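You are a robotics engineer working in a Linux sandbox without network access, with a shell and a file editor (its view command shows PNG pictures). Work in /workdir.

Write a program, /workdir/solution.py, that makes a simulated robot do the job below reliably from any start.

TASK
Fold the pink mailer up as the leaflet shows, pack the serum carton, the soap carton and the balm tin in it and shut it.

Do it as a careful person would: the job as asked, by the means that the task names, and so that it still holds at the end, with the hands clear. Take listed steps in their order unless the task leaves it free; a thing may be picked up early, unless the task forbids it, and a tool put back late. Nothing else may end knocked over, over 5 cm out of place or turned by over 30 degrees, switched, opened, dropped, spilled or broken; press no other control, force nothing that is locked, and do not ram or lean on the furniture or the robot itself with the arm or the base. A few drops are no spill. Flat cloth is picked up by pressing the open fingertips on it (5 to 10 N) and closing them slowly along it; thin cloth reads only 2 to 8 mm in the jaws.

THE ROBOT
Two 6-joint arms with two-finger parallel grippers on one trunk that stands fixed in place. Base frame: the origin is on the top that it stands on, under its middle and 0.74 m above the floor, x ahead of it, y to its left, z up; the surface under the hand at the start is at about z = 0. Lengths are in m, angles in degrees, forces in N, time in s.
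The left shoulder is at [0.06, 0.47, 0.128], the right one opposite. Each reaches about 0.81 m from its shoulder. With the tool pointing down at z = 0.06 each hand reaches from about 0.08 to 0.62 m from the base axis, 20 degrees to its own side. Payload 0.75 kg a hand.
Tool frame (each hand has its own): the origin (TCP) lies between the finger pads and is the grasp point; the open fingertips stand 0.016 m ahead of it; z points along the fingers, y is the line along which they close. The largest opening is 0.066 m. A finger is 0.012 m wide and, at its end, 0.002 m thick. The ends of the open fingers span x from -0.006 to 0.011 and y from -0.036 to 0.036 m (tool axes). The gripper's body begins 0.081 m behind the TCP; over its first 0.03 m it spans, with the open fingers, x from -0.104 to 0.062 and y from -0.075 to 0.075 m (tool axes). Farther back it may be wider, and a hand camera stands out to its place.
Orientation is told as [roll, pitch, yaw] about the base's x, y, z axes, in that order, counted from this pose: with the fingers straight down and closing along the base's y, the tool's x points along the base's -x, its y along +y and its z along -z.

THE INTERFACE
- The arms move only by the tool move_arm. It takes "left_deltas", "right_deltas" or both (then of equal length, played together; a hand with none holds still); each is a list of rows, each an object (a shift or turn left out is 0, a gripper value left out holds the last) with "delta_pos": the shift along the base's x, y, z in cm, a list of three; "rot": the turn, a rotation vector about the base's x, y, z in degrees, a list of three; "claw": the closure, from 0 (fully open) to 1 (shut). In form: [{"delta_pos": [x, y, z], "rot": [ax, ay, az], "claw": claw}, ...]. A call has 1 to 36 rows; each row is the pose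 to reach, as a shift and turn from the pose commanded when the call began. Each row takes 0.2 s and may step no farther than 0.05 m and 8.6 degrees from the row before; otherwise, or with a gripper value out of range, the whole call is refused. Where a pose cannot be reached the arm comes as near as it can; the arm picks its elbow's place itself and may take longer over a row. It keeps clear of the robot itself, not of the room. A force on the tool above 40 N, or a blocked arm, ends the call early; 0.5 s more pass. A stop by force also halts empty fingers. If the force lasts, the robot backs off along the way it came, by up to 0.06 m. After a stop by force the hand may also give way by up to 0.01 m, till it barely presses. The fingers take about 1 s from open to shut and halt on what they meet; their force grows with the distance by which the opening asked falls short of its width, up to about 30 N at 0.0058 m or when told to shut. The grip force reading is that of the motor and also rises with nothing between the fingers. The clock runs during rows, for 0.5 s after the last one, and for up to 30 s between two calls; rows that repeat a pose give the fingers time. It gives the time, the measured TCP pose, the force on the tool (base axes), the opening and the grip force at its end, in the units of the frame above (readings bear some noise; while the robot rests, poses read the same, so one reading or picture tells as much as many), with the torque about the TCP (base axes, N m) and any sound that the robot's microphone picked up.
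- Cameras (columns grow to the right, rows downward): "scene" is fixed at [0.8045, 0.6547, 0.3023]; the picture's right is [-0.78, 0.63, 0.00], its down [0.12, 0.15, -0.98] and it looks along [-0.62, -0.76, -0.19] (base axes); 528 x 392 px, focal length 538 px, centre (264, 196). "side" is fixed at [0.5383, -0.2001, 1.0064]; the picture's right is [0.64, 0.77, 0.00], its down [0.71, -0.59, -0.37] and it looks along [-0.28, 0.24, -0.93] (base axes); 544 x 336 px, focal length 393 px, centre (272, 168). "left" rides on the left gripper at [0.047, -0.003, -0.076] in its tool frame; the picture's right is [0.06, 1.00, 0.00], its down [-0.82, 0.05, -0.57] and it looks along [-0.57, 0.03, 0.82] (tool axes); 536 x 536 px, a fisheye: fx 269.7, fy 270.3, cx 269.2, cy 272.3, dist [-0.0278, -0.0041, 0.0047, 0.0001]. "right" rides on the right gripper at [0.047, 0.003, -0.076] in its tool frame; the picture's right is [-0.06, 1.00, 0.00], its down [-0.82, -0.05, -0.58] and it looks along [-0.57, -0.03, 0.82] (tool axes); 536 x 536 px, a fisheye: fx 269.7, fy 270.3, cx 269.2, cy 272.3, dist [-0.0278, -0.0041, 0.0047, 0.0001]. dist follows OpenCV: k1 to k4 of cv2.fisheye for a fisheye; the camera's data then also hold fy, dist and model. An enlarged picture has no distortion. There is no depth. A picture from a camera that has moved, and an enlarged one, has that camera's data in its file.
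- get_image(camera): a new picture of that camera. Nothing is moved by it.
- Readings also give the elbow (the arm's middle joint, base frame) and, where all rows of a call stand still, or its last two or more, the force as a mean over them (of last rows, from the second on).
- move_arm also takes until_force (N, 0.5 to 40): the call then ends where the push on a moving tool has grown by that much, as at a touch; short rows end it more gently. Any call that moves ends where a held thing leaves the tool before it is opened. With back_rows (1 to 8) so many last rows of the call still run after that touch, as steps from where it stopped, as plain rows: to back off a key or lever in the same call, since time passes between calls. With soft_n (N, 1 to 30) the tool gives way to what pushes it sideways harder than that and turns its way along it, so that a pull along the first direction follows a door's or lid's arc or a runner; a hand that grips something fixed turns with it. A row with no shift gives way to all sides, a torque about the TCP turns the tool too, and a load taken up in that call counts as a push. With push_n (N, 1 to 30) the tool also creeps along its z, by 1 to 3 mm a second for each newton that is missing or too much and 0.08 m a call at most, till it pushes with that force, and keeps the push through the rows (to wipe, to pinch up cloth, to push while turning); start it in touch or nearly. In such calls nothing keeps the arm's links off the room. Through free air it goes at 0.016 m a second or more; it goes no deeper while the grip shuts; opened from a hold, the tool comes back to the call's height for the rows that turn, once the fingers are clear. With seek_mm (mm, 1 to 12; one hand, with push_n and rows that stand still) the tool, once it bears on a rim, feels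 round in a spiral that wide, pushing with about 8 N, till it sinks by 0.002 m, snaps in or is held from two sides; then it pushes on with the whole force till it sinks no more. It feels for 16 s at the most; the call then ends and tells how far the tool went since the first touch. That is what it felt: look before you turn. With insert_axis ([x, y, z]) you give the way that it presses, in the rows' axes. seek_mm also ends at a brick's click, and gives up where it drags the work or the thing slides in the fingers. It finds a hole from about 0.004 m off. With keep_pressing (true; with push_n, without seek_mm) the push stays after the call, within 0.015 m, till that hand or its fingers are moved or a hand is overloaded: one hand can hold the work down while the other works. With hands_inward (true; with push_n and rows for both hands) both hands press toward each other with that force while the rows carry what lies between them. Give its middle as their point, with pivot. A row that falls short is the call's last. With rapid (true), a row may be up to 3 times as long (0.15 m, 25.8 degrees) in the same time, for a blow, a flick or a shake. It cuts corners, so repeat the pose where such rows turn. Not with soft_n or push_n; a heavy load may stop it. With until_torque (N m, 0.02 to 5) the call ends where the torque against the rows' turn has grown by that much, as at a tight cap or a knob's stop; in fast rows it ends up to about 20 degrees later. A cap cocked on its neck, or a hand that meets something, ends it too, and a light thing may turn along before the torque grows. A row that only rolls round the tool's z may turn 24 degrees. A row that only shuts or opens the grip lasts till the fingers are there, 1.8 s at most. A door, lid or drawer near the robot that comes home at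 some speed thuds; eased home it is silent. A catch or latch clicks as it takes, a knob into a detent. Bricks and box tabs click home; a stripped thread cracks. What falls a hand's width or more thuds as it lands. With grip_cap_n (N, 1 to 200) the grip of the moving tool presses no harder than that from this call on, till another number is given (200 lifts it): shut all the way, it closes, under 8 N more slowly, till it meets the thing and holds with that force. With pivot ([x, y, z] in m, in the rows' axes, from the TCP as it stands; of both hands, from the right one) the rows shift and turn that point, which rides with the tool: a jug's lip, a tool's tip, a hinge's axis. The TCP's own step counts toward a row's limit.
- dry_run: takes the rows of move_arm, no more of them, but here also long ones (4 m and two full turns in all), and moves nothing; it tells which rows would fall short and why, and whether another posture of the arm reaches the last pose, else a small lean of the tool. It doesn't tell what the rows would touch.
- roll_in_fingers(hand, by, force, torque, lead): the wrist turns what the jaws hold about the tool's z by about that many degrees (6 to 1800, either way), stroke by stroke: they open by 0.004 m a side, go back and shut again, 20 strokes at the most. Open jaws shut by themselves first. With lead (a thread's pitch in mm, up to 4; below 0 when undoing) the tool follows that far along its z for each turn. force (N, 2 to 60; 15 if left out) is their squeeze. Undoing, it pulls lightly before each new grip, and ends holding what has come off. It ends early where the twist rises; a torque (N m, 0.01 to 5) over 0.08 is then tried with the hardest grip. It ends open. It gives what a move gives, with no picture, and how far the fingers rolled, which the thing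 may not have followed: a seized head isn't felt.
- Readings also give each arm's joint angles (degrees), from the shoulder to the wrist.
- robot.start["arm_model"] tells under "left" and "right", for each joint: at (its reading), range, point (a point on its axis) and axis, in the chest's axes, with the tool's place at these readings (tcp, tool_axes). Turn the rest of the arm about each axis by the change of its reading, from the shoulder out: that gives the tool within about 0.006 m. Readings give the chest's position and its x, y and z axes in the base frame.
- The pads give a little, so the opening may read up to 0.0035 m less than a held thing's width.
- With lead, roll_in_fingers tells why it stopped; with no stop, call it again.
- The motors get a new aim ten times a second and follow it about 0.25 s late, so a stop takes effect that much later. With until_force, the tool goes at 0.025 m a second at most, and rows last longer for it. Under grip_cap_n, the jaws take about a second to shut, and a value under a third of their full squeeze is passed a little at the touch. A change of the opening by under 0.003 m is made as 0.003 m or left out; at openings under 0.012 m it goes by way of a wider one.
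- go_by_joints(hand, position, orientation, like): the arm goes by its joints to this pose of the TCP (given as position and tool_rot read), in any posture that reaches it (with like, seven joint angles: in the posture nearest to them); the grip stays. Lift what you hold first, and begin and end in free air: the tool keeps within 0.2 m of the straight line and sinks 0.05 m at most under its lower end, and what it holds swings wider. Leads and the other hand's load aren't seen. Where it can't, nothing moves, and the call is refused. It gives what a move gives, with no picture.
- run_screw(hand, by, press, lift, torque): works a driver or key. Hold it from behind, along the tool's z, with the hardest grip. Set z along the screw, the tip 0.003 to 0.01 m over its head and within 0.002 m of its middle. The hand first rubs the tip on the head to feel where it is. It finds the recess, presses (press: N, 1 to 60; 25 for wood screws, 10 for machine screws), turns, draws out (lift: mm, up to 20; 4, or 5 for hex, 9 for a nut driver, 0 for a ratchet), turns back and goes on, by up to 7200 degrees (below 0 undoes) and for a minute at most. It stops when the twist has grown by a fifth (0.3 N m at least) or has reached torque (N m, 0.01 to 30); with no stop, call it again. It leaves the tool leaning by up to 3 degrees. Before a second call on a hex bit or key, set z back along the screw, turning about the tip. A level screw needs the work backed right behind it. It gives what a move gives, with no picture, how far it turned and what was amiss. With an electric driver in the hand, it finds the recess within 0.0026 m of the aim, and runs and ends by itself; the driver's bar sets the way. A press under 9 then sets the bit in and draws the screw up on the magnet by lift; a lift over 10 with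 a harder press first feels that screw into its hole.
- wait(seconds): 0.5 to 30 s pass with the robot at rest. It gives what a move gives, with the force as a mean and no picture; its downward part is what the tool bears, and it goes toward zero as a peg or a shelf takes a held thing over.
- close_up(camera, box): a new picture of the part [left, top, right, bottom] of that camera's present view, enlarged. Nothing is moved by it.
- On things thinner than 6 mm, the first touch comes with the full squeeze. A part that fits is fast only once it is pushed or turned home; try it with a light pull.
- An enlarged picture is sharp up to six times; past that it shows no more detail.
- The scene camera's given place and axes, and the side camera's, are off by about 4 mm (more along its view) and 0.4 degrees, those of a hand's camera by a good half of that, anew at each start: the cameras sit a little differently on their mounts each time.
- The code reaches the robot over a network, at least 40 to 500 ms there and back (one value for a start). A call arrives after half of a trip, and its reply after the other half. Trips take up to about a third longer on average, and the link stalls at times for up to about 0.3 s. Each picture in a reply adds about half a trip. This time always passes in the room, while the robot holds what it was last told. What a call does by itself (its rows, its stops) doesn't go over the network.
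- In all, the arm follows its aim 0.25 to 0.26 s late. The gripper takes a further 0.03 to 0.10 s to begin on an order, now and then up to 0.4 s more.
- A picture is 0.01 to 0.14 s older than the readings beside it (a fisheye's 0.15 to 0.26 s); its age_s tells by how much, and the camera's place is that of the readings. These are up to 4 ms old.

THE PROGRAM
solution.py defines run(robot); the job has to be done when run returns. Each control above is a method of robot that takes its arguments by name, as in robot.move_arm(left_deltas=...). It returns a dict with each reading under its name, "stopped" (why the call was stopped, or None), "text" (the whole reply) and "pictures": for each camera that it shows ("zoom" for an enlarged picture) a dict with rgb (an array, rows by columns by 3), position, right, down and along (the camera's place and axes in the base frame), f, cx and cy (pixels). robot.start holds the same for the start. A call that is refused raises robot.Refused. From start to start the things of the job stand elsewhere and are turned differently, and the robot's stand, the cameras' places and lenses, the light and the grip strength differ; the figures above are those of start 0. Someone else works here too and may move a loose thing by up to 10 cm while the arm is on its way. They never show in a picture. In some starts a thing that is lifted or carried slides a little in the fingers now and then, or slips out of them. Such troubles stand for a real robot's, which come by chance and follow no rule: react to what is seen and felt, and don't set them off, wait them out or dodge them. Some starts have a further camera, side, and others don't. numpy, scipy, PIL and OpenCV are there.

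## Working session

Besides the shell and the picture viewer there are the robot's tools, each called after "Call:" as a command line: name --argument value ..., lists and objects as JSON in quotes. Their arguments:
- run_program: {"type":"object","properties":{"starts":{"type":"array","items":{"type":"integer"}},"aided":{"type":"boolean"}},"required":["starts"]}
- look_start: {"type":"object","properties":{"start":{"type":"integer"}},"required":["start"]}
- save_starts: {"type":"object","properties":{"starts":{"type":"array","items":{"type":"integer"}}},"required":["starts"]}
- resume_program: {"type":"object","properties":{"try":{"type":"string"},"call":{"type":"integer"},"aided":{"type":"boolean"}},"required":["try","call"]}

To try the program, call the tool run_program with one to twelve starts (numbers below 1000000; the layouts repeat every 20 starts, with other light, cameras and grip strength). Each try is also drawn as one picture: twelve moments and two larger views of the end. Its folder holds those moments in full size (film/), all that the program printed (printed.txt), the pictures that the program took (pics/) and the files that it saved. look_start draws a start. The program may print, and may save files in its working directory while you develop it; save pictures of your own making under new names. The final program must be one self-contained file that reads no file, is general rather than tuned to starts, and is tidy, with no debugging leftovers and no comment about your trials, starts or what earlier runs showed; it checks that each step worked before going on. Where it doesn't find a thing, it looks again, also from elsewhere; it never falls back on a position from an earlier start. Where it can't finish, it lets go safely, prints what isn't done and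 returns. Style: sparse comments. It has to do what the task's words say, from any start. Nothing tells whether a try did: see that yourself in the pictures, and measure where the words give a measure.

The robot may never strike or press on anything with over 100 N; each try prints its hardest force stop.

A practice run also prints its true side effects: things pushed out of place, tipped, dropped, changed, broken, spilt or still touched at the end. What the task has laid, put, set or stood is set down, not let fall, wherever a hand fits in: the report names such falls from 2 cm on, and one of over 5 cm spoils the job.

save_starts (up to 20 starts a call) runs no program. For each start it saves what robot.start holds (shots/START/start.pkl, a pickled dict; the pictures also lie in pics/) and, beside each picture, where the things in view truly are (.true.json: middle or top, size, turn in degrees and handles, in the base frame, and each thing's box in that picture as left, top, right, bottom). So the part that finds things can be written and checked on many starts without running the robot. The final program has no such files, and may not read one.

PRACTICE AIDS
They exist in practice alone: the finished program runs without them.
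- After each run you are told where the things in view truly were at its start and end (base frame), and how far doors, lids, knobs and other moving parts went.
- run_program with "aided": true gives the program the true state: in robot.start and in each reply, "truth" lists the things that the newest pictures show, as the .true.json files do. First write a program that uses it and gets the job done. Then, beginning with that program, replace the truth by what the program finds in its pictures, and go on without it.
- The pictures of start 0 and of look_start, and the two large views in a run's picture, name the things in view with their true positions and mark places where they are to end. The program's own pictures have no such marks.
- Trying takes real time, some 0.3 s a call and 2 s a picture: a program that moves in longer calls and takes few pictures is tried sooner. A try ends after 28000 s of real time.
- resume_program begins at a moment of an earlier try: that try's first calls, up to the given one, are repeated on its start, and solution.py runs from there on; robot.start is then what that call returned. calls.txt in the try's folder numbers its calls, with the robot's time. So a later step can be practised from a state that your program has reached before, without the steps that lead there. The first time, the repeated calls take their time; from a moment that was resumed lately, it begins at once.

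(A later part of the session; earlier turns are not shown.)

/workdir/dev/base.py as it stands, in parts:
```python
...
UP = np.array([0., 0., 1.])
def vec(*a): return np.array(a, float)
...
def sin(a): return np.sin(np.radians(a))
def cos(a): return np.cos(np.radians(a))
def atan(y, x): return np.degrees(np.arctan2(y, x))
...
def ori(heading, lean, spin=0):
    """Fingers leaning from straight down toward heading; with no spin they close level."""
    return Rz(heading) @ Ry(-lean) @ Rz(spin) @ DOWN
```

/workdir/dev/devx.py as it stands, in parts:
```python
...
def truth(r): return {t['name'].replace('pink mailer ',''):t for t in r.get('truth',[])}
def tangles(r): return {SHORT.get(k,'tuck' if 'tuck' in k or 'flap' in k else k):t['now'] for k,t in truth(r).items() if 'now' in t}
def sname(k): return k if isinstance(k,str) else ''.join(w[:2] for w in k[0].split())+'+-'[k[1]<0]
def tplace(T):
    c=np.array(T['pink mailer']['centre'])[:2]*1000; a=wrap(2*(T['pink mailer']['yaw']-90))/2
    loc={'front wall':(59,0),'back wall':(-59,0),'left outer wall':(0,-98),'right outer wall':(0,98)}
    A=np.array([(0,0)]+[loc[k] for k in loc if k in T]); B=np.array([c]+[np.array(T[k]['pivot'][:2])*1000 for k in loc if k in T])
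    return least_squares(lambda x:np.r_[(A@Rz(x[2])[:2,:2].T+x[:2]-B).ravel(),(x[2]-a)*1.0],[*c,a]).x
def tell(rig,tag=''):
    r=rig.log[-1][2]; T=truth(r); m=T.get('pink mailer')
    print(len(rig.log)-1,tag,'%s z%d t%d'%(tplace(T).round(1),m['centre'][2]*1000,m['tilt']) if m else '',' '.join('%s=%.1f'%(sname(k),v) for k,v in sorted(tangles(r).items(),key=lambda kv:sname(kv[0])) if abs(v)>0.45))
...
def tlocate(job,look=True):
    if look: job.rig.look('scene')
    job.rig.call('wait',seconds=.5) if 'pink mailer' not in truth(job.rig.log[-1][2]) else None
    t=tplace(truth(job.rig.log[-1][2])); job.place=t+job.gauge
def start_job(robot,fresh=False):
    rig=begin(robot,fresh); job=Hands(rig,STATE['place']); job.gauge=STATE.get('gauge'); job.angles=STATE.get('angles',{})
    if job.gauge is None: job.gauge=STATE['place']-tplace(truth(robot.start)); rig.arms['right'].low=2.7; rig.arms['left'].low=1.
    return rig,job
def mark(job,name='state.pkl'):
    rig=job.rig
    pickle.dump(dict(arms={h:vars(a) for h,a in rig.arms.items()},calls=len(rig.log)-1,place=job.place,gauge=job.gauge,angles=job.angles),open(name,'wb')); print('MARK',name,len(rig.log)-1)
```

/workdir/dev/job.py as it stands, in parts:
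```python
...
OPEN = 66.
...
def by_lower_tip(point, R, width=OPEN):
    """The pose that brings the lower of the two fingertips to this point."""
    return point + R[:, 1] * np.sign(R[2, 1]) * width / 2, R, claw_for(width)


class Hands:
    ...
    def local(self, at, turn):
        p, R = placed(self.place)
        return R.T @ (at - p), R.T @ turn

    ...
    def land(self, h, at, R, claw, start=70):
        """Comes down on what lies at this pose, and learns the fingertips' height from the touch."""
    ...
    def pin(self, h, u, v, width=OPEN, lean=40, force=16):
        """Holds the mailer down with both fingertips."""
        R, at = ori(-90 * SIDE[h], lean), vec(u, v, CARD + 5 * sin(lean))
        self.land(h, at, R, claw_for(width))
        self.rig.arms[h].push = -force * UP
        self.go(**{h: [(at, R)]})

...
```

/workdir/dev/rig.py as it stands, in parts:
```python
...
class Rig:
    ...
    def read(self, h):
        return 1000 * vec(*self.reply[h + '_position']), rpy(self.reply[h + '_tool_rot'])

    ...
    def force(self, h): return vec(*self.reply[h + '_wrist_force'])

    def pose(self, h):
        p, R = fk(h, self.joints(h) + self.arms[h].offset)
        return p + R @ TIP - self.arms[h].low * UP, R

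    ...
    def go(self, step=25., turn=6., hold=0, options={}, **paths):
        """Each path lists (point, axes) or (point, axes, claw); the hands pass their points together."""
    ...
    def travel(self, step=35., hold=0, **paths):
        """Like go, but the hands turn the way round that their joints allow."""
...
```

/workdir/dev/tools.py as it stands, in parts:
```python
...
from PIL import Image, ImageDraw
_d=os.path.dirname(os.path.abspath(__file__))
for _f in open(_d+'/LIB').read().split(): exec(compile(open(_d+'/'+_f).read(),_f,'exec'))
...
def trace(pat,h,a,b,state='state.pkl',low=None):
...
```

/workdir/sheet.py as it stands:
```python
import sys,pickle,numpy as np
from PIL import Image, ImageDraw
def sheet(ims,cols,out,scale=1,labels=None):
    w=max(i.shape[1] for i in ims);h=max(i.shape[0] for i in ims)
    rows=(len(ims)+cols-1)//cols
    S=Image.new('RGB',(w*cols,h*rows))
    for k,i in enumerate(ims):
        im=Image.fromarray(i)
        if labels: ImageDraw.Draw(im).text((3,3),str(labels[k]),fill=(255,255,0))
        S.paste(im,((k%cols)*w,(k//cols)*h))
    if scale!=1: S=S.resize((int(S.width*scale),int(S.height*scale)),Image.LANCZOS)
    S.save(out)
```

```bash
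cd /workdir; cat runs/021_start4/printed.txt | cut -c1-300; cat > /tmp/a.py <<'E'
exec(open('/workdir/dev/tools.py').read().replace("os.path.abspath(__file__)","'/workdir/dev/tools.py'"))
trace('021*','right',10,24,low=2.7)
print()
trace('021*','left',6,24,low=1)
E
python3 /tmp/a.py; cat dev/vision.py dev/calib.py
```

```text
land left 1.2 [ 0.7 -0.9  8.9]; 10 pinned [ 277.  -127.2    3.4] z2 t0 
land right 2.7 [-0.2 -0.5  9.8]; 18 bite [ 275.  -128.     2.2] z2 t0 
19 4 [ 274.8 -128.     2. ] z2 t0 
21 lifted [ 274.8 -128.     2. ] z2 t0 
MARK state.pkl 21
11 move 25 [123.9 -34.6  69.9] [ 58.5 -34.8  78.1] [-1.7 -1.9 -0.1] 66 
12 move 5 [124.1 -34.1   8.2] [ 58.7 -34.4  16.1] [0.2 0.7 1.1] 66 
13 move 1 [124.7 -35.1   5.4] [ 59.3 -35.5  13.4] [-1.2 -1.4 -0.5] 66 
14 move 1 [124.2 -34.9   7.2] [ 58.9 -35.3  15.4] [-1.  -1.  -0.4] 66 
15 move 4 [124.5 -35.4   0.2] [ 59.2 -35.3   8. ] [ 0.5 -0.7  5.8] 66 
16 move 1 [124.5 -35.4   0.1] [ 59.2 -35.3   7.9] [-0.2 -0.5  9.8] 66 
17 move 1 [123.8 -36.6   0.3] [ 58.4 -36.6   8.4] [-1.5 -0.9  0.6] 66 
18 move 5 [119.8 -35.6   2. ] [ 77.9 -36.1   6.8] [ 0.1 -1.3  0. ] 42 
19 move 3 [115.2 -31.6   4.9] [ 73.6 -32.7  10.3] [-0.4 -1.1 -0.8] 42 
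20 move 16 [ 82.  -32.7  49.5] [ 40.5 -33.8  54.9] [ 2.2  2.1 -0.5] 42 
21 move 4 [ 92.  -32.   67.4] [ 50.5 -33.1  72.7] [-0.3  0.1 -2.3] 42 

6 move 1 [-42.2  55.7  11.1] [-12.1  55.5  11.5] [ 1.  -2.2 -1.4] 30 
7 move 4 [-42.8  54.2   6.4] [-12.7  54.4   6.6] [ 1.4 -0.6  4.4] 30 
8 move 1 [-43.   54.3   6.3] [-12.9  54.4   6.5] [ 0.7 -0.9  8.9] 30 
9 move 1 [-43.1  54.2   6.3] [-13.2  54.3   6.3] [ 3.5 -2.4 10.7] 30 
11 move 0 [-43.2  54.3   6.3] [-13.3  54.4   6.4] [ 0.9 -3.7 12.6] 30 
12 move 0 [-43.2  54.3   6.3] [-13.3  54.4   6.3] [ 2.3 -2.  12.2] 30 
13 move 0 [-43.2  54.3   6.3] [-13.3  54.4   6.3] [ 1.5 -1.5 11.4] 30 
14 move 0 [-43.2  54.3   6.3] [-13.3  54.4   6.3] [ 1.7 -1.2 11.6] 30 
15 move 0 [-43.2  54.3   6.3] [-13.3  54.4   6.3] [ 2.4 -2.5 12. ] 30 
16 move 0 [-43.2  54.3   6.2] [-13.3  54.4   6.2] [ 2.2 -2.1 11. ] 30 
17 move 0 [-43.2  54.3   6.2] [-13.3  54.4   6.2] [ 1.8  0.  13. ] 30 
18 move 0 [-43.2  54.    6.4] [-13.1  54.7   6.4] [ 1.5 -1.7 11.3] 30 
19 move 0 [-43.2  53.8   6.3] [-13.2  54.6   6.3] [ 1.5 -1.9 11.1] 30 
20 move 0 [-43.3  53.8   6.4] [-13.3  54.6   6.4] [ 1.  -0.8 11.6] 30 
21 move 0 [-43.3  53.8   6.4] [-13.3  54.6   6.4] [ 1.4 -1.6 11.9] 30 
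# ---------------------------------------------------------------- seeing

def project(view, points):
    x, y, z = np.moveaxis((points - view['position']) @ view['axes'], -1, 0)
    if view.get('model') == 'fisheye':
        r = np.hypot(x, y) + 1e-9
        t = np.arctan2(r, z)
        s = t * np.polyval([*view['dist'][::-1], 1], t * t) / r
    else:
        s = 1 / np.maximum(z, 1.)
    return np.stack([view['cx'] + view['f'] * x * s, view['cy'] + view.get('fy', view['f']) * y * s], -1)


def rays(view, pixels):
    x, y = (pixels[..., 0] - view['cx']) / view['f'], (pixels[..., 1] - view['cy']) / view.get('fy', view['f'])
    z = np.ones_like(x)
    if view.get('model') == 'fisheye':
        t = r = np.hypot(x, y) + 1e-9
        for _ in range(5):
            t = r / np.polyval([*view['dist'][::-1], 1], t * t)
        x, y, z = x / r * np.sin(t), y / r * np.sin(t), np.cos(t)
    d = np.stack([x, y, z], -1) @ view['axes'].T
    return d / np.linalg.norm(d, axis=-1, keepdims=True)


def sample(image, pixels, outside=np.nan):
    return ndi.map_coordinates(image, [pixels[..., 1] - .5, pixels[..., 0] - .5], order=1, cval=outside)


def shifted(view, change):
    return dict(view, position=view['position'] + change[:3], axes=rv(change[3:6]) @ view['axes'])


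def develop(view):
    """Adds maps of pinkness (0 on grey, 1 on the mailer) and of brightness (1 on the table)."""
    if 'pink' not in view:
        rgb = cv2.GaussianBlur(view['rgb'].astype(np.float32), (0, 0), .7) + 6
        red, blue, light = np.log(rgb[..., 0] / rgb[..., 1]), np.log(rgb[..., 2] / rgb[..., 1]), rgb.mean(2)
        lit = light > .6 * np.percentile(light, 85)
        grey = lit & (red < np.percentile(red[lit], 5) + .2)
        red, blue = red - np.median(red[grey]), blue - np.median(blue[grey])
        view['pink'] = np.clip((red + 2 * np.minimum(blue, 0)) / .4, 0, 1.3)
        view['light'] = light / np.percentile(light[lit], 60)
    return view


def flat_blank(scale):
    mask = np.zeros((int(640 * scale),) * 2, np.float32)
    for *_, outline in PANELS.values():
        cv2.fillPoly(mask, [np.round(((outline[:, ::-1] + 320) * scale - .5) * 16).astype(np.int32)], 1, shift=4)
    return mask


def rim_points():
    mask, points, normals = flat_blank(2), [], []
    def solid(p): return mask[int((p[0] + 320) * 2), int((p[1] + 320) * 2)] > 0
    for *_, outline in PANELS.values():
        for a, b in zip(outline, np.roll(outline, -1, 0)):
            along = unit(b - a)
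            for s in np.arange(3, np.linalg.norm(b - a) - 2, 5):
                for n in (along[::-1] * [1, -1], along[::-1] * [-1, 1]):
                    p = a + s * along
                    if solid(p - 1.5 * n) and not solid(p + 1.5 * n) and not solid(p + 7 * n):
                        points.append((*p, CARD))
                        normals.append((*n, 0))
    return vec(*points), vec(*normals)


RIM, RIM_NORMALS = rim_points()


def spot_blank(views):
    """Slides the blank's shape over the table as the views show it; gives its place and how much of it is seen."""
    cell = 5
    x, y = np.meshgrid(np.arange(-250, 800, cell), np.arange(-700, 700, cell), indexing='ij')
    table = np.stack([x + cell / 2, y + cell / 2, 0 * x + CARD], -1)
    votes = np.zeros(x.shape, np.float32)
    for view in map(develop, views):
        at = project(view, table)
        pink, light = sample(view['pink'], at, 0), sample(view['light'], at, 0)
        votes += np.where(light < .35, 0, np.where(pink > .5, 1, np.where(light > .6, -1, 0))) * (x > -30)
    shape, best = flat_blank(1 / cell), (-np.inf, None)
    shape -= .5 * (cv2.dilate(shape, np.ones((9, 9))) - shape)
    for heading in range(-180, 180, 3):
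        turned = cv2.warpAffine(shape, cv2.getRotationMatrix2D((63.5, 63.5), heading, 1), shape.shape)
        score = cv2.matchTemplate(votes, turned, cv2.TM_CCORR)
        i, j = np.unravel_index(score.argmax(), score.shape)
        if score[i, j] > best[0]:
            best = score[i, j], vec(x[i, j] + 320, y[i, j] + 320, heading)
    return best[1], best[0] / shape.clip(0).sum()


def fit_view(view, place, reach=(26, 18, 12, 7, 4, 3)):
    """Finds where the camera stands relative to the flat blank, from the blank's rim."""
    develop(view)
    p, R = placed(place)
    points, outward = p + RIM @ R.T, RIM_NORMALS @ R.T
    change, rows = np.zeros(6), np.arange(len(points))
    for wide in reach:
        now = shifted(view, change)
        at = project(now, points)
        normal = (project(now, points + np.cross(outward, UP)) - at)[:, ::-1] * [1, -1]
        normal *= np.sign(((project(now, points + outward) - at) * normal).sum(1, keepdims=True))
        normal /= np.linalg.norm(normal, axis=1, keepdims=True) + 1e-9
        steps = np.arange(-wide - 3, wide + 3.01, .5)
        line = at[:, None] + normal[:, None] * steps[:, None]
        pink, light = sample(view['pink'], line), sample(view['light'], line, 0)
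        drop = np.nan_to_num((pink * light.clip(0, .5) * 2)[:, :-4] - (pink * light.clip(0, .5) * 2)[:, 4:])
        k = drop[:, 4:-4].argmax(1) + 4
        a, b, c = drop[rows, k - 1], drop[rows, k], drop[rows, k + 1]
        good = (b > .22) & (light[rows, k + 8] > .55 * light[rows, k - 4]) & (light[rows, k - 4] > .3)
        if good.sum() < 30:
            return None
        target = at + normal * (steps[k + 2] + np.clip(.25 * (a - c) / np.minimum(a - 2 * b + c, -1e-6), -.5, .5))[:, None]
        fit = least_squares(lambda x: np.r_[((project(shifted(view, x), points[good]) - target[good]) * normal[good]).sum(1),
                                            x[:3] / 60, x[3:] / 10], change, loss='cauchy', f_scale=wide / 6)
        change = fit.x
    close = abs(fit.fun[:-6]) < .8
    if close.sum() < 45 or close.mean() < .6:
        return None
    found = shifted(view, change)
    spread = np.linalg.inv(fit.jac.T @ fit.jac) * .7 ** 2 + np.diag([.4] * 3 + [.08] * 3) ** 2
    return dict(view=view, position=R.T @ (found['position'] - p), axes=R.T @ found['axes'],
                weight=np.linalg.inv(np.linalg.cholesky(spread)), count=close.sum())


def solve_offsets(sights, place):
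    """The mailer's place, and each arm's joint offsets and camera seat, that best explain the sights."""
    prior = np.tile([2, 1.5, 2, 4, 3, 2] + [2] * 3 + [.25] * 3, 2)

    def errors(x):
        (p, R), out = placed(x[:3]), [x[3:] / prior]
        for sight in sights:
            view = sight['view']
            if view['name'] in HANDS:
                own = x[3:].reshape(2, 12)[HANDS.index(view['name'])]
                at, axes = seated(view, own[:6], own[6:])
                out.append(sight['weight'] @ np.r_[p + R @ sight['position'] - at, vr(R @ sight['axes'] @ axes.T)])
            else:
                out.append(np.r_[(p + R @ sight['position'] - view['position']) / 5, vr(R @ sight['axes'] @ view['axes'].T) / .4])
        return np.concatenate(out)
    fit = least_squares(errors, np.r_[place, np.zeros(24)], loss='soft_l1', f_scale=2)
    return fit.x[:3], fit.x[3:].reshape(2, 12), np.sqrt(np.mean(fit.fun ** 2))


PARK = {h: (vec(300, 400 * SIDE[h], 200), ori(-60 * SIDE[h], 0)) for h in HANDS}


def survey_poses(h, place):
    """Tool poses that show the blank from many sides."""
    p, R = placed(place)
    home, poses = atan(*(p - shoulder(h))[1::-1]), []
    for heading, lean, spin, away, u, v in ((0, 10, 0, 200, -30, 0), (50, 35, -40, 170, -20, 20), (0, 35, 80, 150, -30, -30),
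                                            (-50, 35, 40, 170, 0, 0), (0, 30, -80, 130, 0, 60), (0, 0, -130, 150, 0, 20),
                                            (0, 45, 0, 130, -20, 50), (0, 0, 60, 120, -10, 40)):
        turn = ori(home + heading * SIDE[h], lean, spin * SIDE[h])
        at = p + R @ [u, v * SIDE[h], 0] - turn @ [-.12 * away, 0, away]
        at[0] = max(at[0], 215)
        while margin(h, at - turn @ TIP, turn) < 8 and np.linalg.norm((at - shoulder(h))[:2]) > 350:
            at[:2] += 10 * unit((shoulder(h) - at)[:2])
        if margin(h, at - turn @ TIP, turn) > 0:
            poses.append((at, turn))
    return poses


def calibrate(rig):
    for h in HANDS:
        rig.jump(h, *PARK[h])
    scene = rig.look('scene')
    place, seen = spot_blank([scene])
    print('spot', place, seen)
    sights = []
    for h in ('right', 'left'):
        for pose in survey_poses(h, place):
            rig.travel(hold=3, **{h: [pose]})
            view = rig.look(h)
            known = any(s['view']['name'] == h for s in sights)
            sight = fit_view(view, place if known else spot_blank([view])[0])
            print(h, sight and sight['count'], rig.miss(h).round(1), end='; ')
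            if sight:
                sights.append(sight)
                place, own, rms = solve_offsets(sights, place)
                for name, values in zip(HANDS, own):
                    rig.arms[name].offset, rig.arms[name].mount = values[:6], values[6:]
                    rig.arms[name].aim = rig.pose(name)
        rig.travel(**{h: [PARK[h]]})
    print('\nplace', place.round(1), own.round(1), rms)
    return place
```

View /workdir/start0/pics/000_side.png

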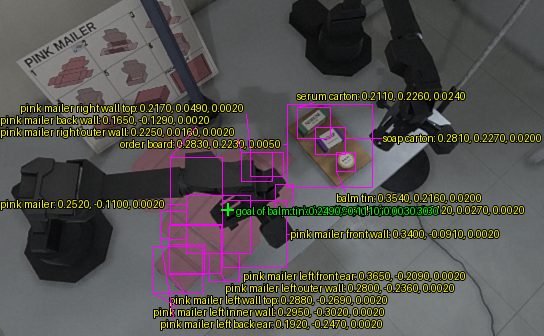

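View /workdir/start0/pics/000_scene.png

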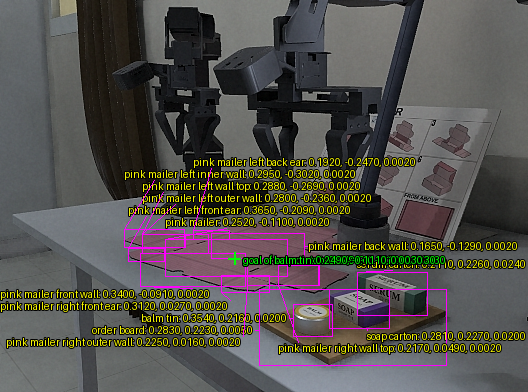

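```bash
cd /workdir; cat > dev/f2.py <<'E'
def trial(job,h,hinge,out,length,spin,lean,gap,bite,dz,mode,top=16,step=4):
    rig=job.rig
    R=ori(atan(-out[1],-out[0]),lean,spin)
    width=OPEN-2*(gap+bite) if mode=='close' else OPEN
    def at(a,r,z=0.): return by_lower_tip(hinge+r*(out*cos(a)+UP*sin(a))+z*UP,R,width)
    job.land(h,*by_lower_tip(hinge+(length+gap)*out,R),start=20)
    rig.arms[h].push=np.zeros(3)
    if mode=='close':
        job.go(**{h:[by_lower_tip(hinge+(length+gap)*out,R)]})
        job.go(hold=4,**{h:[at(0,length-bite,dz)]})
    else:
        job.go(step=3,**{h:[at(0,length+gap,dz),at(0,length-bite,dz)]})
    def tip():
        p,Q=job.local(*rig.pose(h)); return p-Q[:,1]*np.sign(Q[2,1])*rig.width(h)/2
    a=tip(); t0=tplace(truth(rig.reply))+job.gauge-job.place; f=rig.force(h)
    job.go(step=step,**{h:[at(x,length-bite) for x in np.r_[4:top+1:4]]})
    b=tip()
    print('\n',mode,'lean',lean,'bite',bite,'dz',dz,'|',a,f,t0,'|',b,' '.join('%s=%.1f'%(sname(k),v) for k,v in tangles(rig.reply).items() if abs(v)>.45))
    job.go(step=8,**{h:[by_lower_tip(hinge+(length+12)*out+20*UP,R)]})
    tlocate(job,False)
def run(robot):
    rig,job=start_job(robot,True)
    try:
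        job.pin('left',-22,50,66,force=24); tlocate(job); job.tell('pinned')
        a=('right',vec(59,-25,0),vec(1,0,0),61.3,90)
        job.travel(right=[by_lower_tip(vec(125,-25,70),ori(180,10,90))])
        for mode,lean,bite,dz in [('close',7,8,0),('close',7,8,-1.5),('close',7,12,-1.5),('close',12,8,-1.5),('move',10,8,0),('move',10,8,-1.5),('move',10,12,-1.5),('move',20,8,-1.5),('move',30,8,-1.5),('move',5,8,-1.5),('move',10,5,-1.5),('move',10,10,-3)]:
            trial(job,*a,lean,5,bite,dz,mode)
    finally: mark(job); pickle.dump(rig.log,open('log.pkl','wb'))
E
./mk f2.py '009*'
```

```text
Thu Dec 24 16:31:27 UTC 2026
```

Call:
run_program --starts '[4]' --aided true

```text
start 4: the program ran to its end; ended at 142 s after 114 calls; force stops 0; side effects: mailer is still touched; picture: runs/022_start4/film.png
truly, at the start (base frame, m): pink mailer middle [0.277, -0.128, 0.002], turned 93.0 degrees; serum carton middle [0.198, 0.23, 0.024], turned 88.0 degrees; pink mailer inside top [0.273, -0.128, 0.003], turned 93.0 degrees; soap carton middle [0.268, 0.228, 0.02], turned 81.0 degrees; balm tin middle [0.341, 0.213, 0.02], turned 85.0 degrees; pink mailer right outer wall middle [0.27, 0.001, 0.002], turned to -0.0 degrees (shut 90.0, open 0.0); pink mailer right front ear middle [0.358, -0.001, 0.002], turned to -0.0 degrees (shut 90.0, open 0.0); pink mailer front wall middle [0.366, -0.122, 0.002], turned to 0.0 degrees (shut 90.0, open 0.0); pink mailer right wall top middle [0.268, 0.035, 0.002], turned to 0.0 degrees (shut 90.0, open 0.0); pink mailer right back ear middle [0.182, -0.012, 0.002], turned to 0.0 degrees (shut 90.0, open 0.0); pink mailer back wall middle [0.188, -0.133, 0.002], turned to -0.0 degrees (shut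 90.0, open 0.0); pink mailer right inner wall middle [0.266, 0.068, 0.002], turned to 0.0 degrees (shut 90.0, open 0.0); order board middle [0.27, 0.224, 0.005], turned 85.0 degrees; pink mailer left outer wall middle [0.285, -0.256, 0.002], turned to -0.0 degrees (shut 90.0, open 0.0); pink mailer right lid wing middle [0.093, -0.029, 0.002], turned to 0.0 degrees (shut 90.0, open 0.0); pink mailer left front ear middle [0.373, -0.243, 0.002], turned to -0.0 degrees (shut 90.0, open 0.0)
truly, at the end (base frame, m): pink mailer middle [0.26, -0.133, 0.002], turned 85.0 degrees; serum carton middle [0.198, 0.23, 0.024], turned 88.0 degrees; pink mailer inside top [0.256, -0.133, 0.003], turned 85.0 degrees; soap carton middle [0.268, 0.228, 0.02], turned 81.0 degrees; balm tin middle [0.341, 0.213, 0.02], turned 85.0 degrees; pink mailer front wall middle [0.349, -0.141, 0.002], turned to -0.0 degrees (shut 90.0, open 0.0); pink mailer right outer wall middle [0.272, -0.005, 0.002], turned to 0.0 degrees (shut 90.0, open 0.0); pink mailer right back ear middle [0.183, -0.005, 0.002], turned to 0.0 degrees (shut 90.0, open 0.0); pink mailer back wall middle [0.171, -0.125, 0.002], turned to 0.0 degrees (shut 90.0, open 0.0); pink mailer left front ear middle [0.337, -0.262, 0.002], turned to -0.0 degrees (shut 90.0, open 0.0); pink mailer right wall top middle [0.275, 0.029, 0.002], turned to -0.0 degrees (shut 90.0, open 0.0); pink mailer right front ear middle [0.359, -0.021, 0.002], turned to 0.0 degrees (shut 90.0, open 0.0); pink mailer right inner wall middle [0.278, 0.062, 0.002], turned to -0.0 degrees (shut 90.0, open 0.0); pink mailer left outer wall middle [0.248, -0.262, 0.002], turned to 0.2 degrees (shut 90.0, open 0.0); pink mailer right lid wing middle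 [0.092, -0.008, 0.002], turned to 0.0 degrees (shut 90.0, open 0.0); pink mailer lid middle [0.083, -0.117, 0.002], turned to -0.0 degrees (shut 90.0, open 0.0)
truly, parts that move: pink mailer right outer wall turns from 90 (shut) to 0 (open) degrees: -0 at the start, -0 to 0.5 on the way, 0 at the end; pink mailer right front ear turns from 90 (shut) to 0 (open) degrees: -0 at the start, -0 to -0 on the way, 0 at the end; pink mailer front wall turns from 90 (shut) to 0 (open) degrees: 0 at the start, 0 to 12 on the way, -0 at the end; pink mailer right wall top turns from 90 (shut) to 0 (open) degrees: 0 at the start, 0 to 0 on the way, -0 at the end; pink mailer right back ear turns from 90 (shut) to 0 (open) degrees: 0 at the start, 0 to 0 on the way, 0 at the end; pink mailer back wall turns from 90 (shut) to 0 (open) degrees: -0 at the start, -0 to -0 on the way, 0 at the end; pink mailer right inner wall turns from 90 (shut) to 0 (open) degrees: 0 at the start, 0 to 0 on the way, -0 at the end; pink mailer left outer wall turns from 90 (shut) to 0 (open) degrees: -0 at the start, -0 to 0.3 on the way, 0.2 at the end
land left 1.2 [ 1.7 -2.2  7.8]; 10 pinned [ 277.  -126.8    3.4] z2 t0 ou+=0.5
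land right 2.7 [-1.7 -1.3  5.1]; 
 close lean 7 bite 8 dz 0 | [118.  -26.5   1.3] [2.9 0.4 1.4] [-1.  -0.2 -0.5] | [110.9 -25.2  13.2] front=1.0
land right 2.7 [-0.6  0.9  5.4]; 
 close lean 7 bite 8 dz -1.5 | [118.3 -25.5   1.7] [3.6 1.5 0.5] [-1.  -0.2 -0.1] | [110.4 -24.4  15. ] 
land right 2.7 [-1.9 -2.6  9.1]; 
 close lean 7 bite 12 dz -1.5 | [117.6 -27.8   0.7] [ 3.4 -1.3  1.5] [-1.8 -0.6 -0.9] | [114.8 -29.9  10.9] front=10.5
land right 2.9 [-1.7 -1.1 12.2]; 
 close lean 12 bite 8 dz -1.5 | [118.7 -26.    0.8] [ 2.9 -0.4  2.1] [-0.8 -0.4 -0.3] | [111.  -24.9  13.1] front=0.8
land right 2.8 [-1.1 -1.7  4.9]; 
 move lean 10 bite 8 dz 0 | [119.4 -26.1   0.8] [ 6.1  2.4 -2.6] [0. 0. 0.] | [116.6 -28.4  11.7] front=11.4
land right 2.9 [-1.7 -1.1  3.9]; 
 move lean 10 bite 8 dz -1.5 | [118.8 -26.1   0.1] [ 5.5  2.9 -0.9] [0. 0. 0.] | [111.7 -23.   15.7] 
land right 2.9 [-2.  -2.4  5. ]; 
 move lean 10 bite 12 dz -1.5 | [118.2 -27.6   0.5] [ 8.1  2.6 -0.4] [-1.  -0.6 -0.1] | [106.8 -24.2  13.7] 
land right 3.4 [ 0.8 -0.8 10.2]; 
 move lean 20 bite 8 dz -1.5 | [119.2 -26.    0.2] [6.3 3.1 0. ] [0. 0. 0.] | [110.6 -24.6  14.6] 
land right 3.8 [1.4 0.1 6.6]; 
 move lean 30 bite 8 dz -1.5 | [119.3 -26.    0.2] [ 7.1  3.8 -0.1] [0. 0. 0.] | [109.8 -22.8  15. ] front=0.8
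land right 2.8 [-1.3 -1.5  3.9]; 
 move lean 5 bite 8 dz -1.5 | [119.3 -25.8   0.1] [ 7.4  3.  -1.1] [0. 0. 0.] | [116.9 -27.7  12.4] front=12.0
land right 2.8 [-0.7 -1.1  5.5]; 
 move lean 10 bite 5 dz -1.5 | [119.6 -26.    0.3] [4.1 1.8 0.8] [0. 0. 0.] | [112.7 -24.9  14.5] front=0.7
land right 2.9 [ 0.6 -0.7 11.4]; 
 move lean 10 bite 10 dz -3 | [119.3 -25.6   0.1] [6.3 3.  1. ] [0. 0. 0.] | [116.4 -27.8  11.6] front=11.5
MARK state.pkl 114
```

```bash
cd /workdir; python3 - <<'E'
s=open('dev/f2.py').read()
s=s.replace("job.pin('left',-22,50,66,force=24)","job.pin('left',-48,45,0,force=24)").replace("vec(59,-25,0)","vec(59,45,0)").replace("vec(125,-25,70)","vec(125,45,70)")
i=s.index("for mode,lean,bite,dz in"); j=s.index("\n",i)
s=s[:i]+"for mode,lean,bite,dz in [('close',7,12,-1.5),('close',7,16,-1.5),('close',7,12,-3),('move',10,8,0),('move',10,8,-1.5),('move',10,12,-1.5),('move',20,12,-1.5),('move',30,12,-1.5),('move',5,8,-1.5),('move',5,12,-1.5),('move',5,16,-1.5),('move',10,16,-3),('move',10,12,0),('move',5,12,0)]:"+s[j:]
open('dev/f2.py','w').write(s)
E
./mk f2.py '009*'
```

```text
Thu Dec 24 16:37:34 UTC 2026
```

Call:
run_program --starts '[4]' --aided true

```text
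start 4: the program ran to its end; ended at 162 s after 127 calls; force stops 0; side effects: mailer is still touched; picture: runs/023_start4/film.png
truly, at the start (base frame, m): pink mailer middle [0.277, -0.128, 0.002], turned 93.0 degrees; serum carton middle [0.198, 0.23, 0.024], turned 88.0 degrees; pink mailer inside top [0.273, -0.128, 0.003], turned 93.0 degrees; soap carton middle [0.268, 0.228, 0.02], turned 81.0 degrees; balm tin middle [0.341, 0.213, 0.02], turned 85.0 degrees; pink mailer right outer wall middle [0.27, 0.001, 0.002], turned to -0.0 degrees (shut 90.0, open 0.0); pink mailer right front ear middle [0.358, -0.001, 0.002], turned to -0.0 degrees (shut 90.0, open 0.0); pink mailer front wall middle [0.366, -0.122, 0.002], turned to 0.0 degrees (shut 90.0, open 0.0); pink mailer right wall top middle [0.268, 0.035, 0.002], turned to 0.0 degrees (shut 90.0, open 0.0); pink mailer right back ear middle [0.182, -0.012, 0.002], turned to 0.0 degrees (shut 90.0, open 0.0); pink mailer back wall middle [0.188, -0.133, 0.002], turned to -0.0 degrees (shut 90.0, open 0.0); pink mailer right inner wall middle [0.266, 0.068, 0.002], turned to 0.0 degrees (shut 90.0, open 0.0); order board middle [0.27, 0.224, 0.005], turned 85.0 degrees; pink mailer left outer wall middle [0.285, -0.256, 0.002], turned to -0.0 degrees (shut 90.0, open 0.0); pink mailer right lid wing middle [0.093, -0.029, 0.002], turned to 0.0 degrees (shut 90.0, open 0.0); pink mailer left front ear middle [0.373, -0.243, 0.002], turned to -0.0 degrees (shut 90.0, open 0.0)
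truly, at the end (base frame, m): pink mailer middle [0.25, -0.139, 0.002], turned 78.0 degrees; serum carton middle [0.198, 0.23, 0.024], turned 88.0 degrees; pink mailer inside top [0.246, -0.138, 0.003], turned 78.0 degrees; soap carton middle [0.268, 0.228, 0.02], turned 81.0 degrees; balm tin middle [0.341, 0.213, 0.02], turned 85.0 degrees; pink mailer front wall middle [0.338, -0.157, 0.002], turned to 0.1 degrees (shut 90.0, open 0.0); pink mailer back wall middle [0.162, -0.121, 0.002], turned to 0.0 degrees (shut 90.0, open 0.0); pink mailer right back ear middle [0.188, -0.003, 0.002], turned to 0.1 degrees (shut 90.0, open 0.0); pink mailer right front ear middle [0.361, -0.038, 0.002], turned to 0.1 degrees (shut 90.0, open 0.0); pink mailer right outer wall middle [0.276, -0.012, 0.002], turned to 0.3 degrees (shut 90.0, open 0.0); pink mailer right wall top middle [0.283, 0.021, 0.002], turned to -0.1 degrees (shut 90.0, open 0.0); pink mailer lid middle [0.076, -0.103, 0.002], turned to 0.1 degrees (shut 90.0, open 0.0); pink mailer right lid wing middle [0.097, 0.004, 0.002], turned to 0.0 degrees (shut 90.0, open 0.0); pink mailer right inner wall middle [0.29, 0.053, 0.002], turned to -0.0 degrees (shut 90.0, open 0.0); pink mailer left front ear middle [0.312, -0.275, 0.002], turned to 0.2 degrees (shut 90.0, open 0.0); pink mailer left back ear middle [0.14, -0.24, 0.002], turned to 0.0 degrees (shut 90.0, open 0.0)
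truly, parts that move: pink mailer right outer wall turns from 90 (shut) to 0 (open) degrees: -0 at the start, -0 to 0.4 on the way, 0.3 at the end; pink mailer right front ear turns from 90 (shut) to 0 (open) degrees: -0 at the start, -0 to 0.1 on the way, 0.1 at the end; pink mailer front wall turns from 90 (shut) to 0 (open) degrees: 0 at the start, 0 to 7.4 on the way, 0.1 at the end; pink mailer right wall top turns from 90 (shut) to 0 (open) degrees: 0 at the start, -0.1 to 0 on the way, -0.1 at the end; pink mailer right back ear turns from 90 (shut) to 0 (open) degrees: 0 at the start, 0 to 0.1 on the way, 0.1 at the end; pink mailer back wall turns from 90 (shut) to 0 (open) degrees: -0 at the start, -0 to 2 on the way, 0 at the end; pink mailer right inner wall turns from 90 (shut) to 0 (open) degrees: 0 at the start, 0 to 0 on the way, -0 at the end; pink mailer left outer wall turns from 90 (shut) to 0 (open) degrees: -0 at the start, -0 to -0 on the way, 0 at the end
land left 1.3 [ 0.8 -1.7  7.3]; 10 pinned [ 277.  -127.4    3.4] z2 t0 
land right 2.8 [-2.1 -1.8  6.3]; 
 close lean 7 bite 12 dz -1.5 | [118.2  41.1   0.6] [3.6 0.5 2. ] [-1.3 -0.6 -0.5] | [108.   48.1  15.4] front=0.6
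land right 2.5 [-1.  -3.4  4.7]; 
 close lean 7 bite 16 dz -1.5 | [116.9  40.    1.1] [6.6 2.9 0.9] [-3.  -1.5 -1.7] | [115.6  38.8  12.5] front=6.1 back=1.8
land right 2.8 [-1.3 -0.8  9.9]; 
 close lean 7 bite 12 dz -3 | [117.5  42.2   0.2] [3.  1.9 3.4] [-2.  -0.7 -1.1] | [106.3  48.   14.2] front=0.5
land right 2.8 [-1.8 -0.8  9.8]; 
 move lean 10 bite 8 dz 0 | [118.8  44.    0.4] [4.1 2.8 0.3] [0. 0. 0.] | [117.6  42.6  12.3] front=6.1 back=2.0
land right 2.7 [-0.4 -2.   9.2]; 
 move lean 10 bite 8 dz -1.5 | [119.5  43.2   0.3] [4.8 3.6 0.1] [0. 0. 0.] | [118.4  42.4  12.8] front=6.8 back=1.6
land right 2.6 [ 0.8 -1.3 11.1]; 
 move lean 10 bite 12 dz -1.5 | [118.9  43.9   0.6] [ 5.9  3.5 -2.1] [0. 0. 0.] | [117.4  41.   11.2] front=6.6 back=1.3
land right 3.5 [-0.9 -1.5  8.1]; 
 move lean 20 bite 12 dz -1.5 | [118.3  41.3   0.2] [ 8.5  4.1 -0.8] [-1.  -0.2 -0.6] | [117.1  39.6  11.7] front=6.9 back=1.5
land right 3.7 [0.5 0.  8. ]; 
 move lean 30 bite 12 dz -1.5 | [118.9  42.5   0.3] [10.1  4.   0.4] [-0.1 -0.2 -0.2] | [104.1  46.1  13.1] front=0.5
land right 2.6 [-1.4  0.   4.8]; 
 move lean 5 bite 8 dz -1.5 | [119.1  44.4   0.3] [5.7 2.6 0.3] [0. 0. 0.] | [117.9  42.2  12.5] front=6.7 back=1.8
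land right 2.4 [-1.7  0.1  8.4]; 
 move lean 5 bite 12 dz -1.5 | [119.   43.7   0.3] [ 7.8  3.6 -0.9] [-0.  -0.2 -0. ] | [117.5  41.2  11.3] front=6.8 back=1.3
land right 2.7 [-1.6  0.6 11.7]; 
 move lean 5 bite 16 dz -1.5 | [118.4  42.6  -0.1] [ 8.9  3.6 -0.5] [-0.9 -0.5 -0.5] | [116.7  39.6  10.9] front=7.1 back=1.1
land right 2.7 [-1.9 -2.3  4.5]; 
 move lean 10 bite 16 dz -3 | [118.2  42.2   0.4] [ 9.2  3.7 -0.5] [-1.  -0.5 -0.6] | [116.8  39.7  11.5] front=7.3 back=1.1
land right 2.6 [-0.4  0.2 10.3]; 
 move lean 10 bite 12 dz 0 | [118.5  43.9   1.6] [ 7.1  4.  -0.9] [-0.3  0.  -0.2] | [109.2  45.5  14.7] 
land right 2.6 [-1.5 -0.9 10.1]; 
 move lean 5 bite 12 dz 0 | [118.2  43.8   0.9] [ 8.   4.  -1.1] [0. 0. 0.] | [117.1  41.3  12.5] front=7.4 back=1.5
MARK state.pkl 127
```

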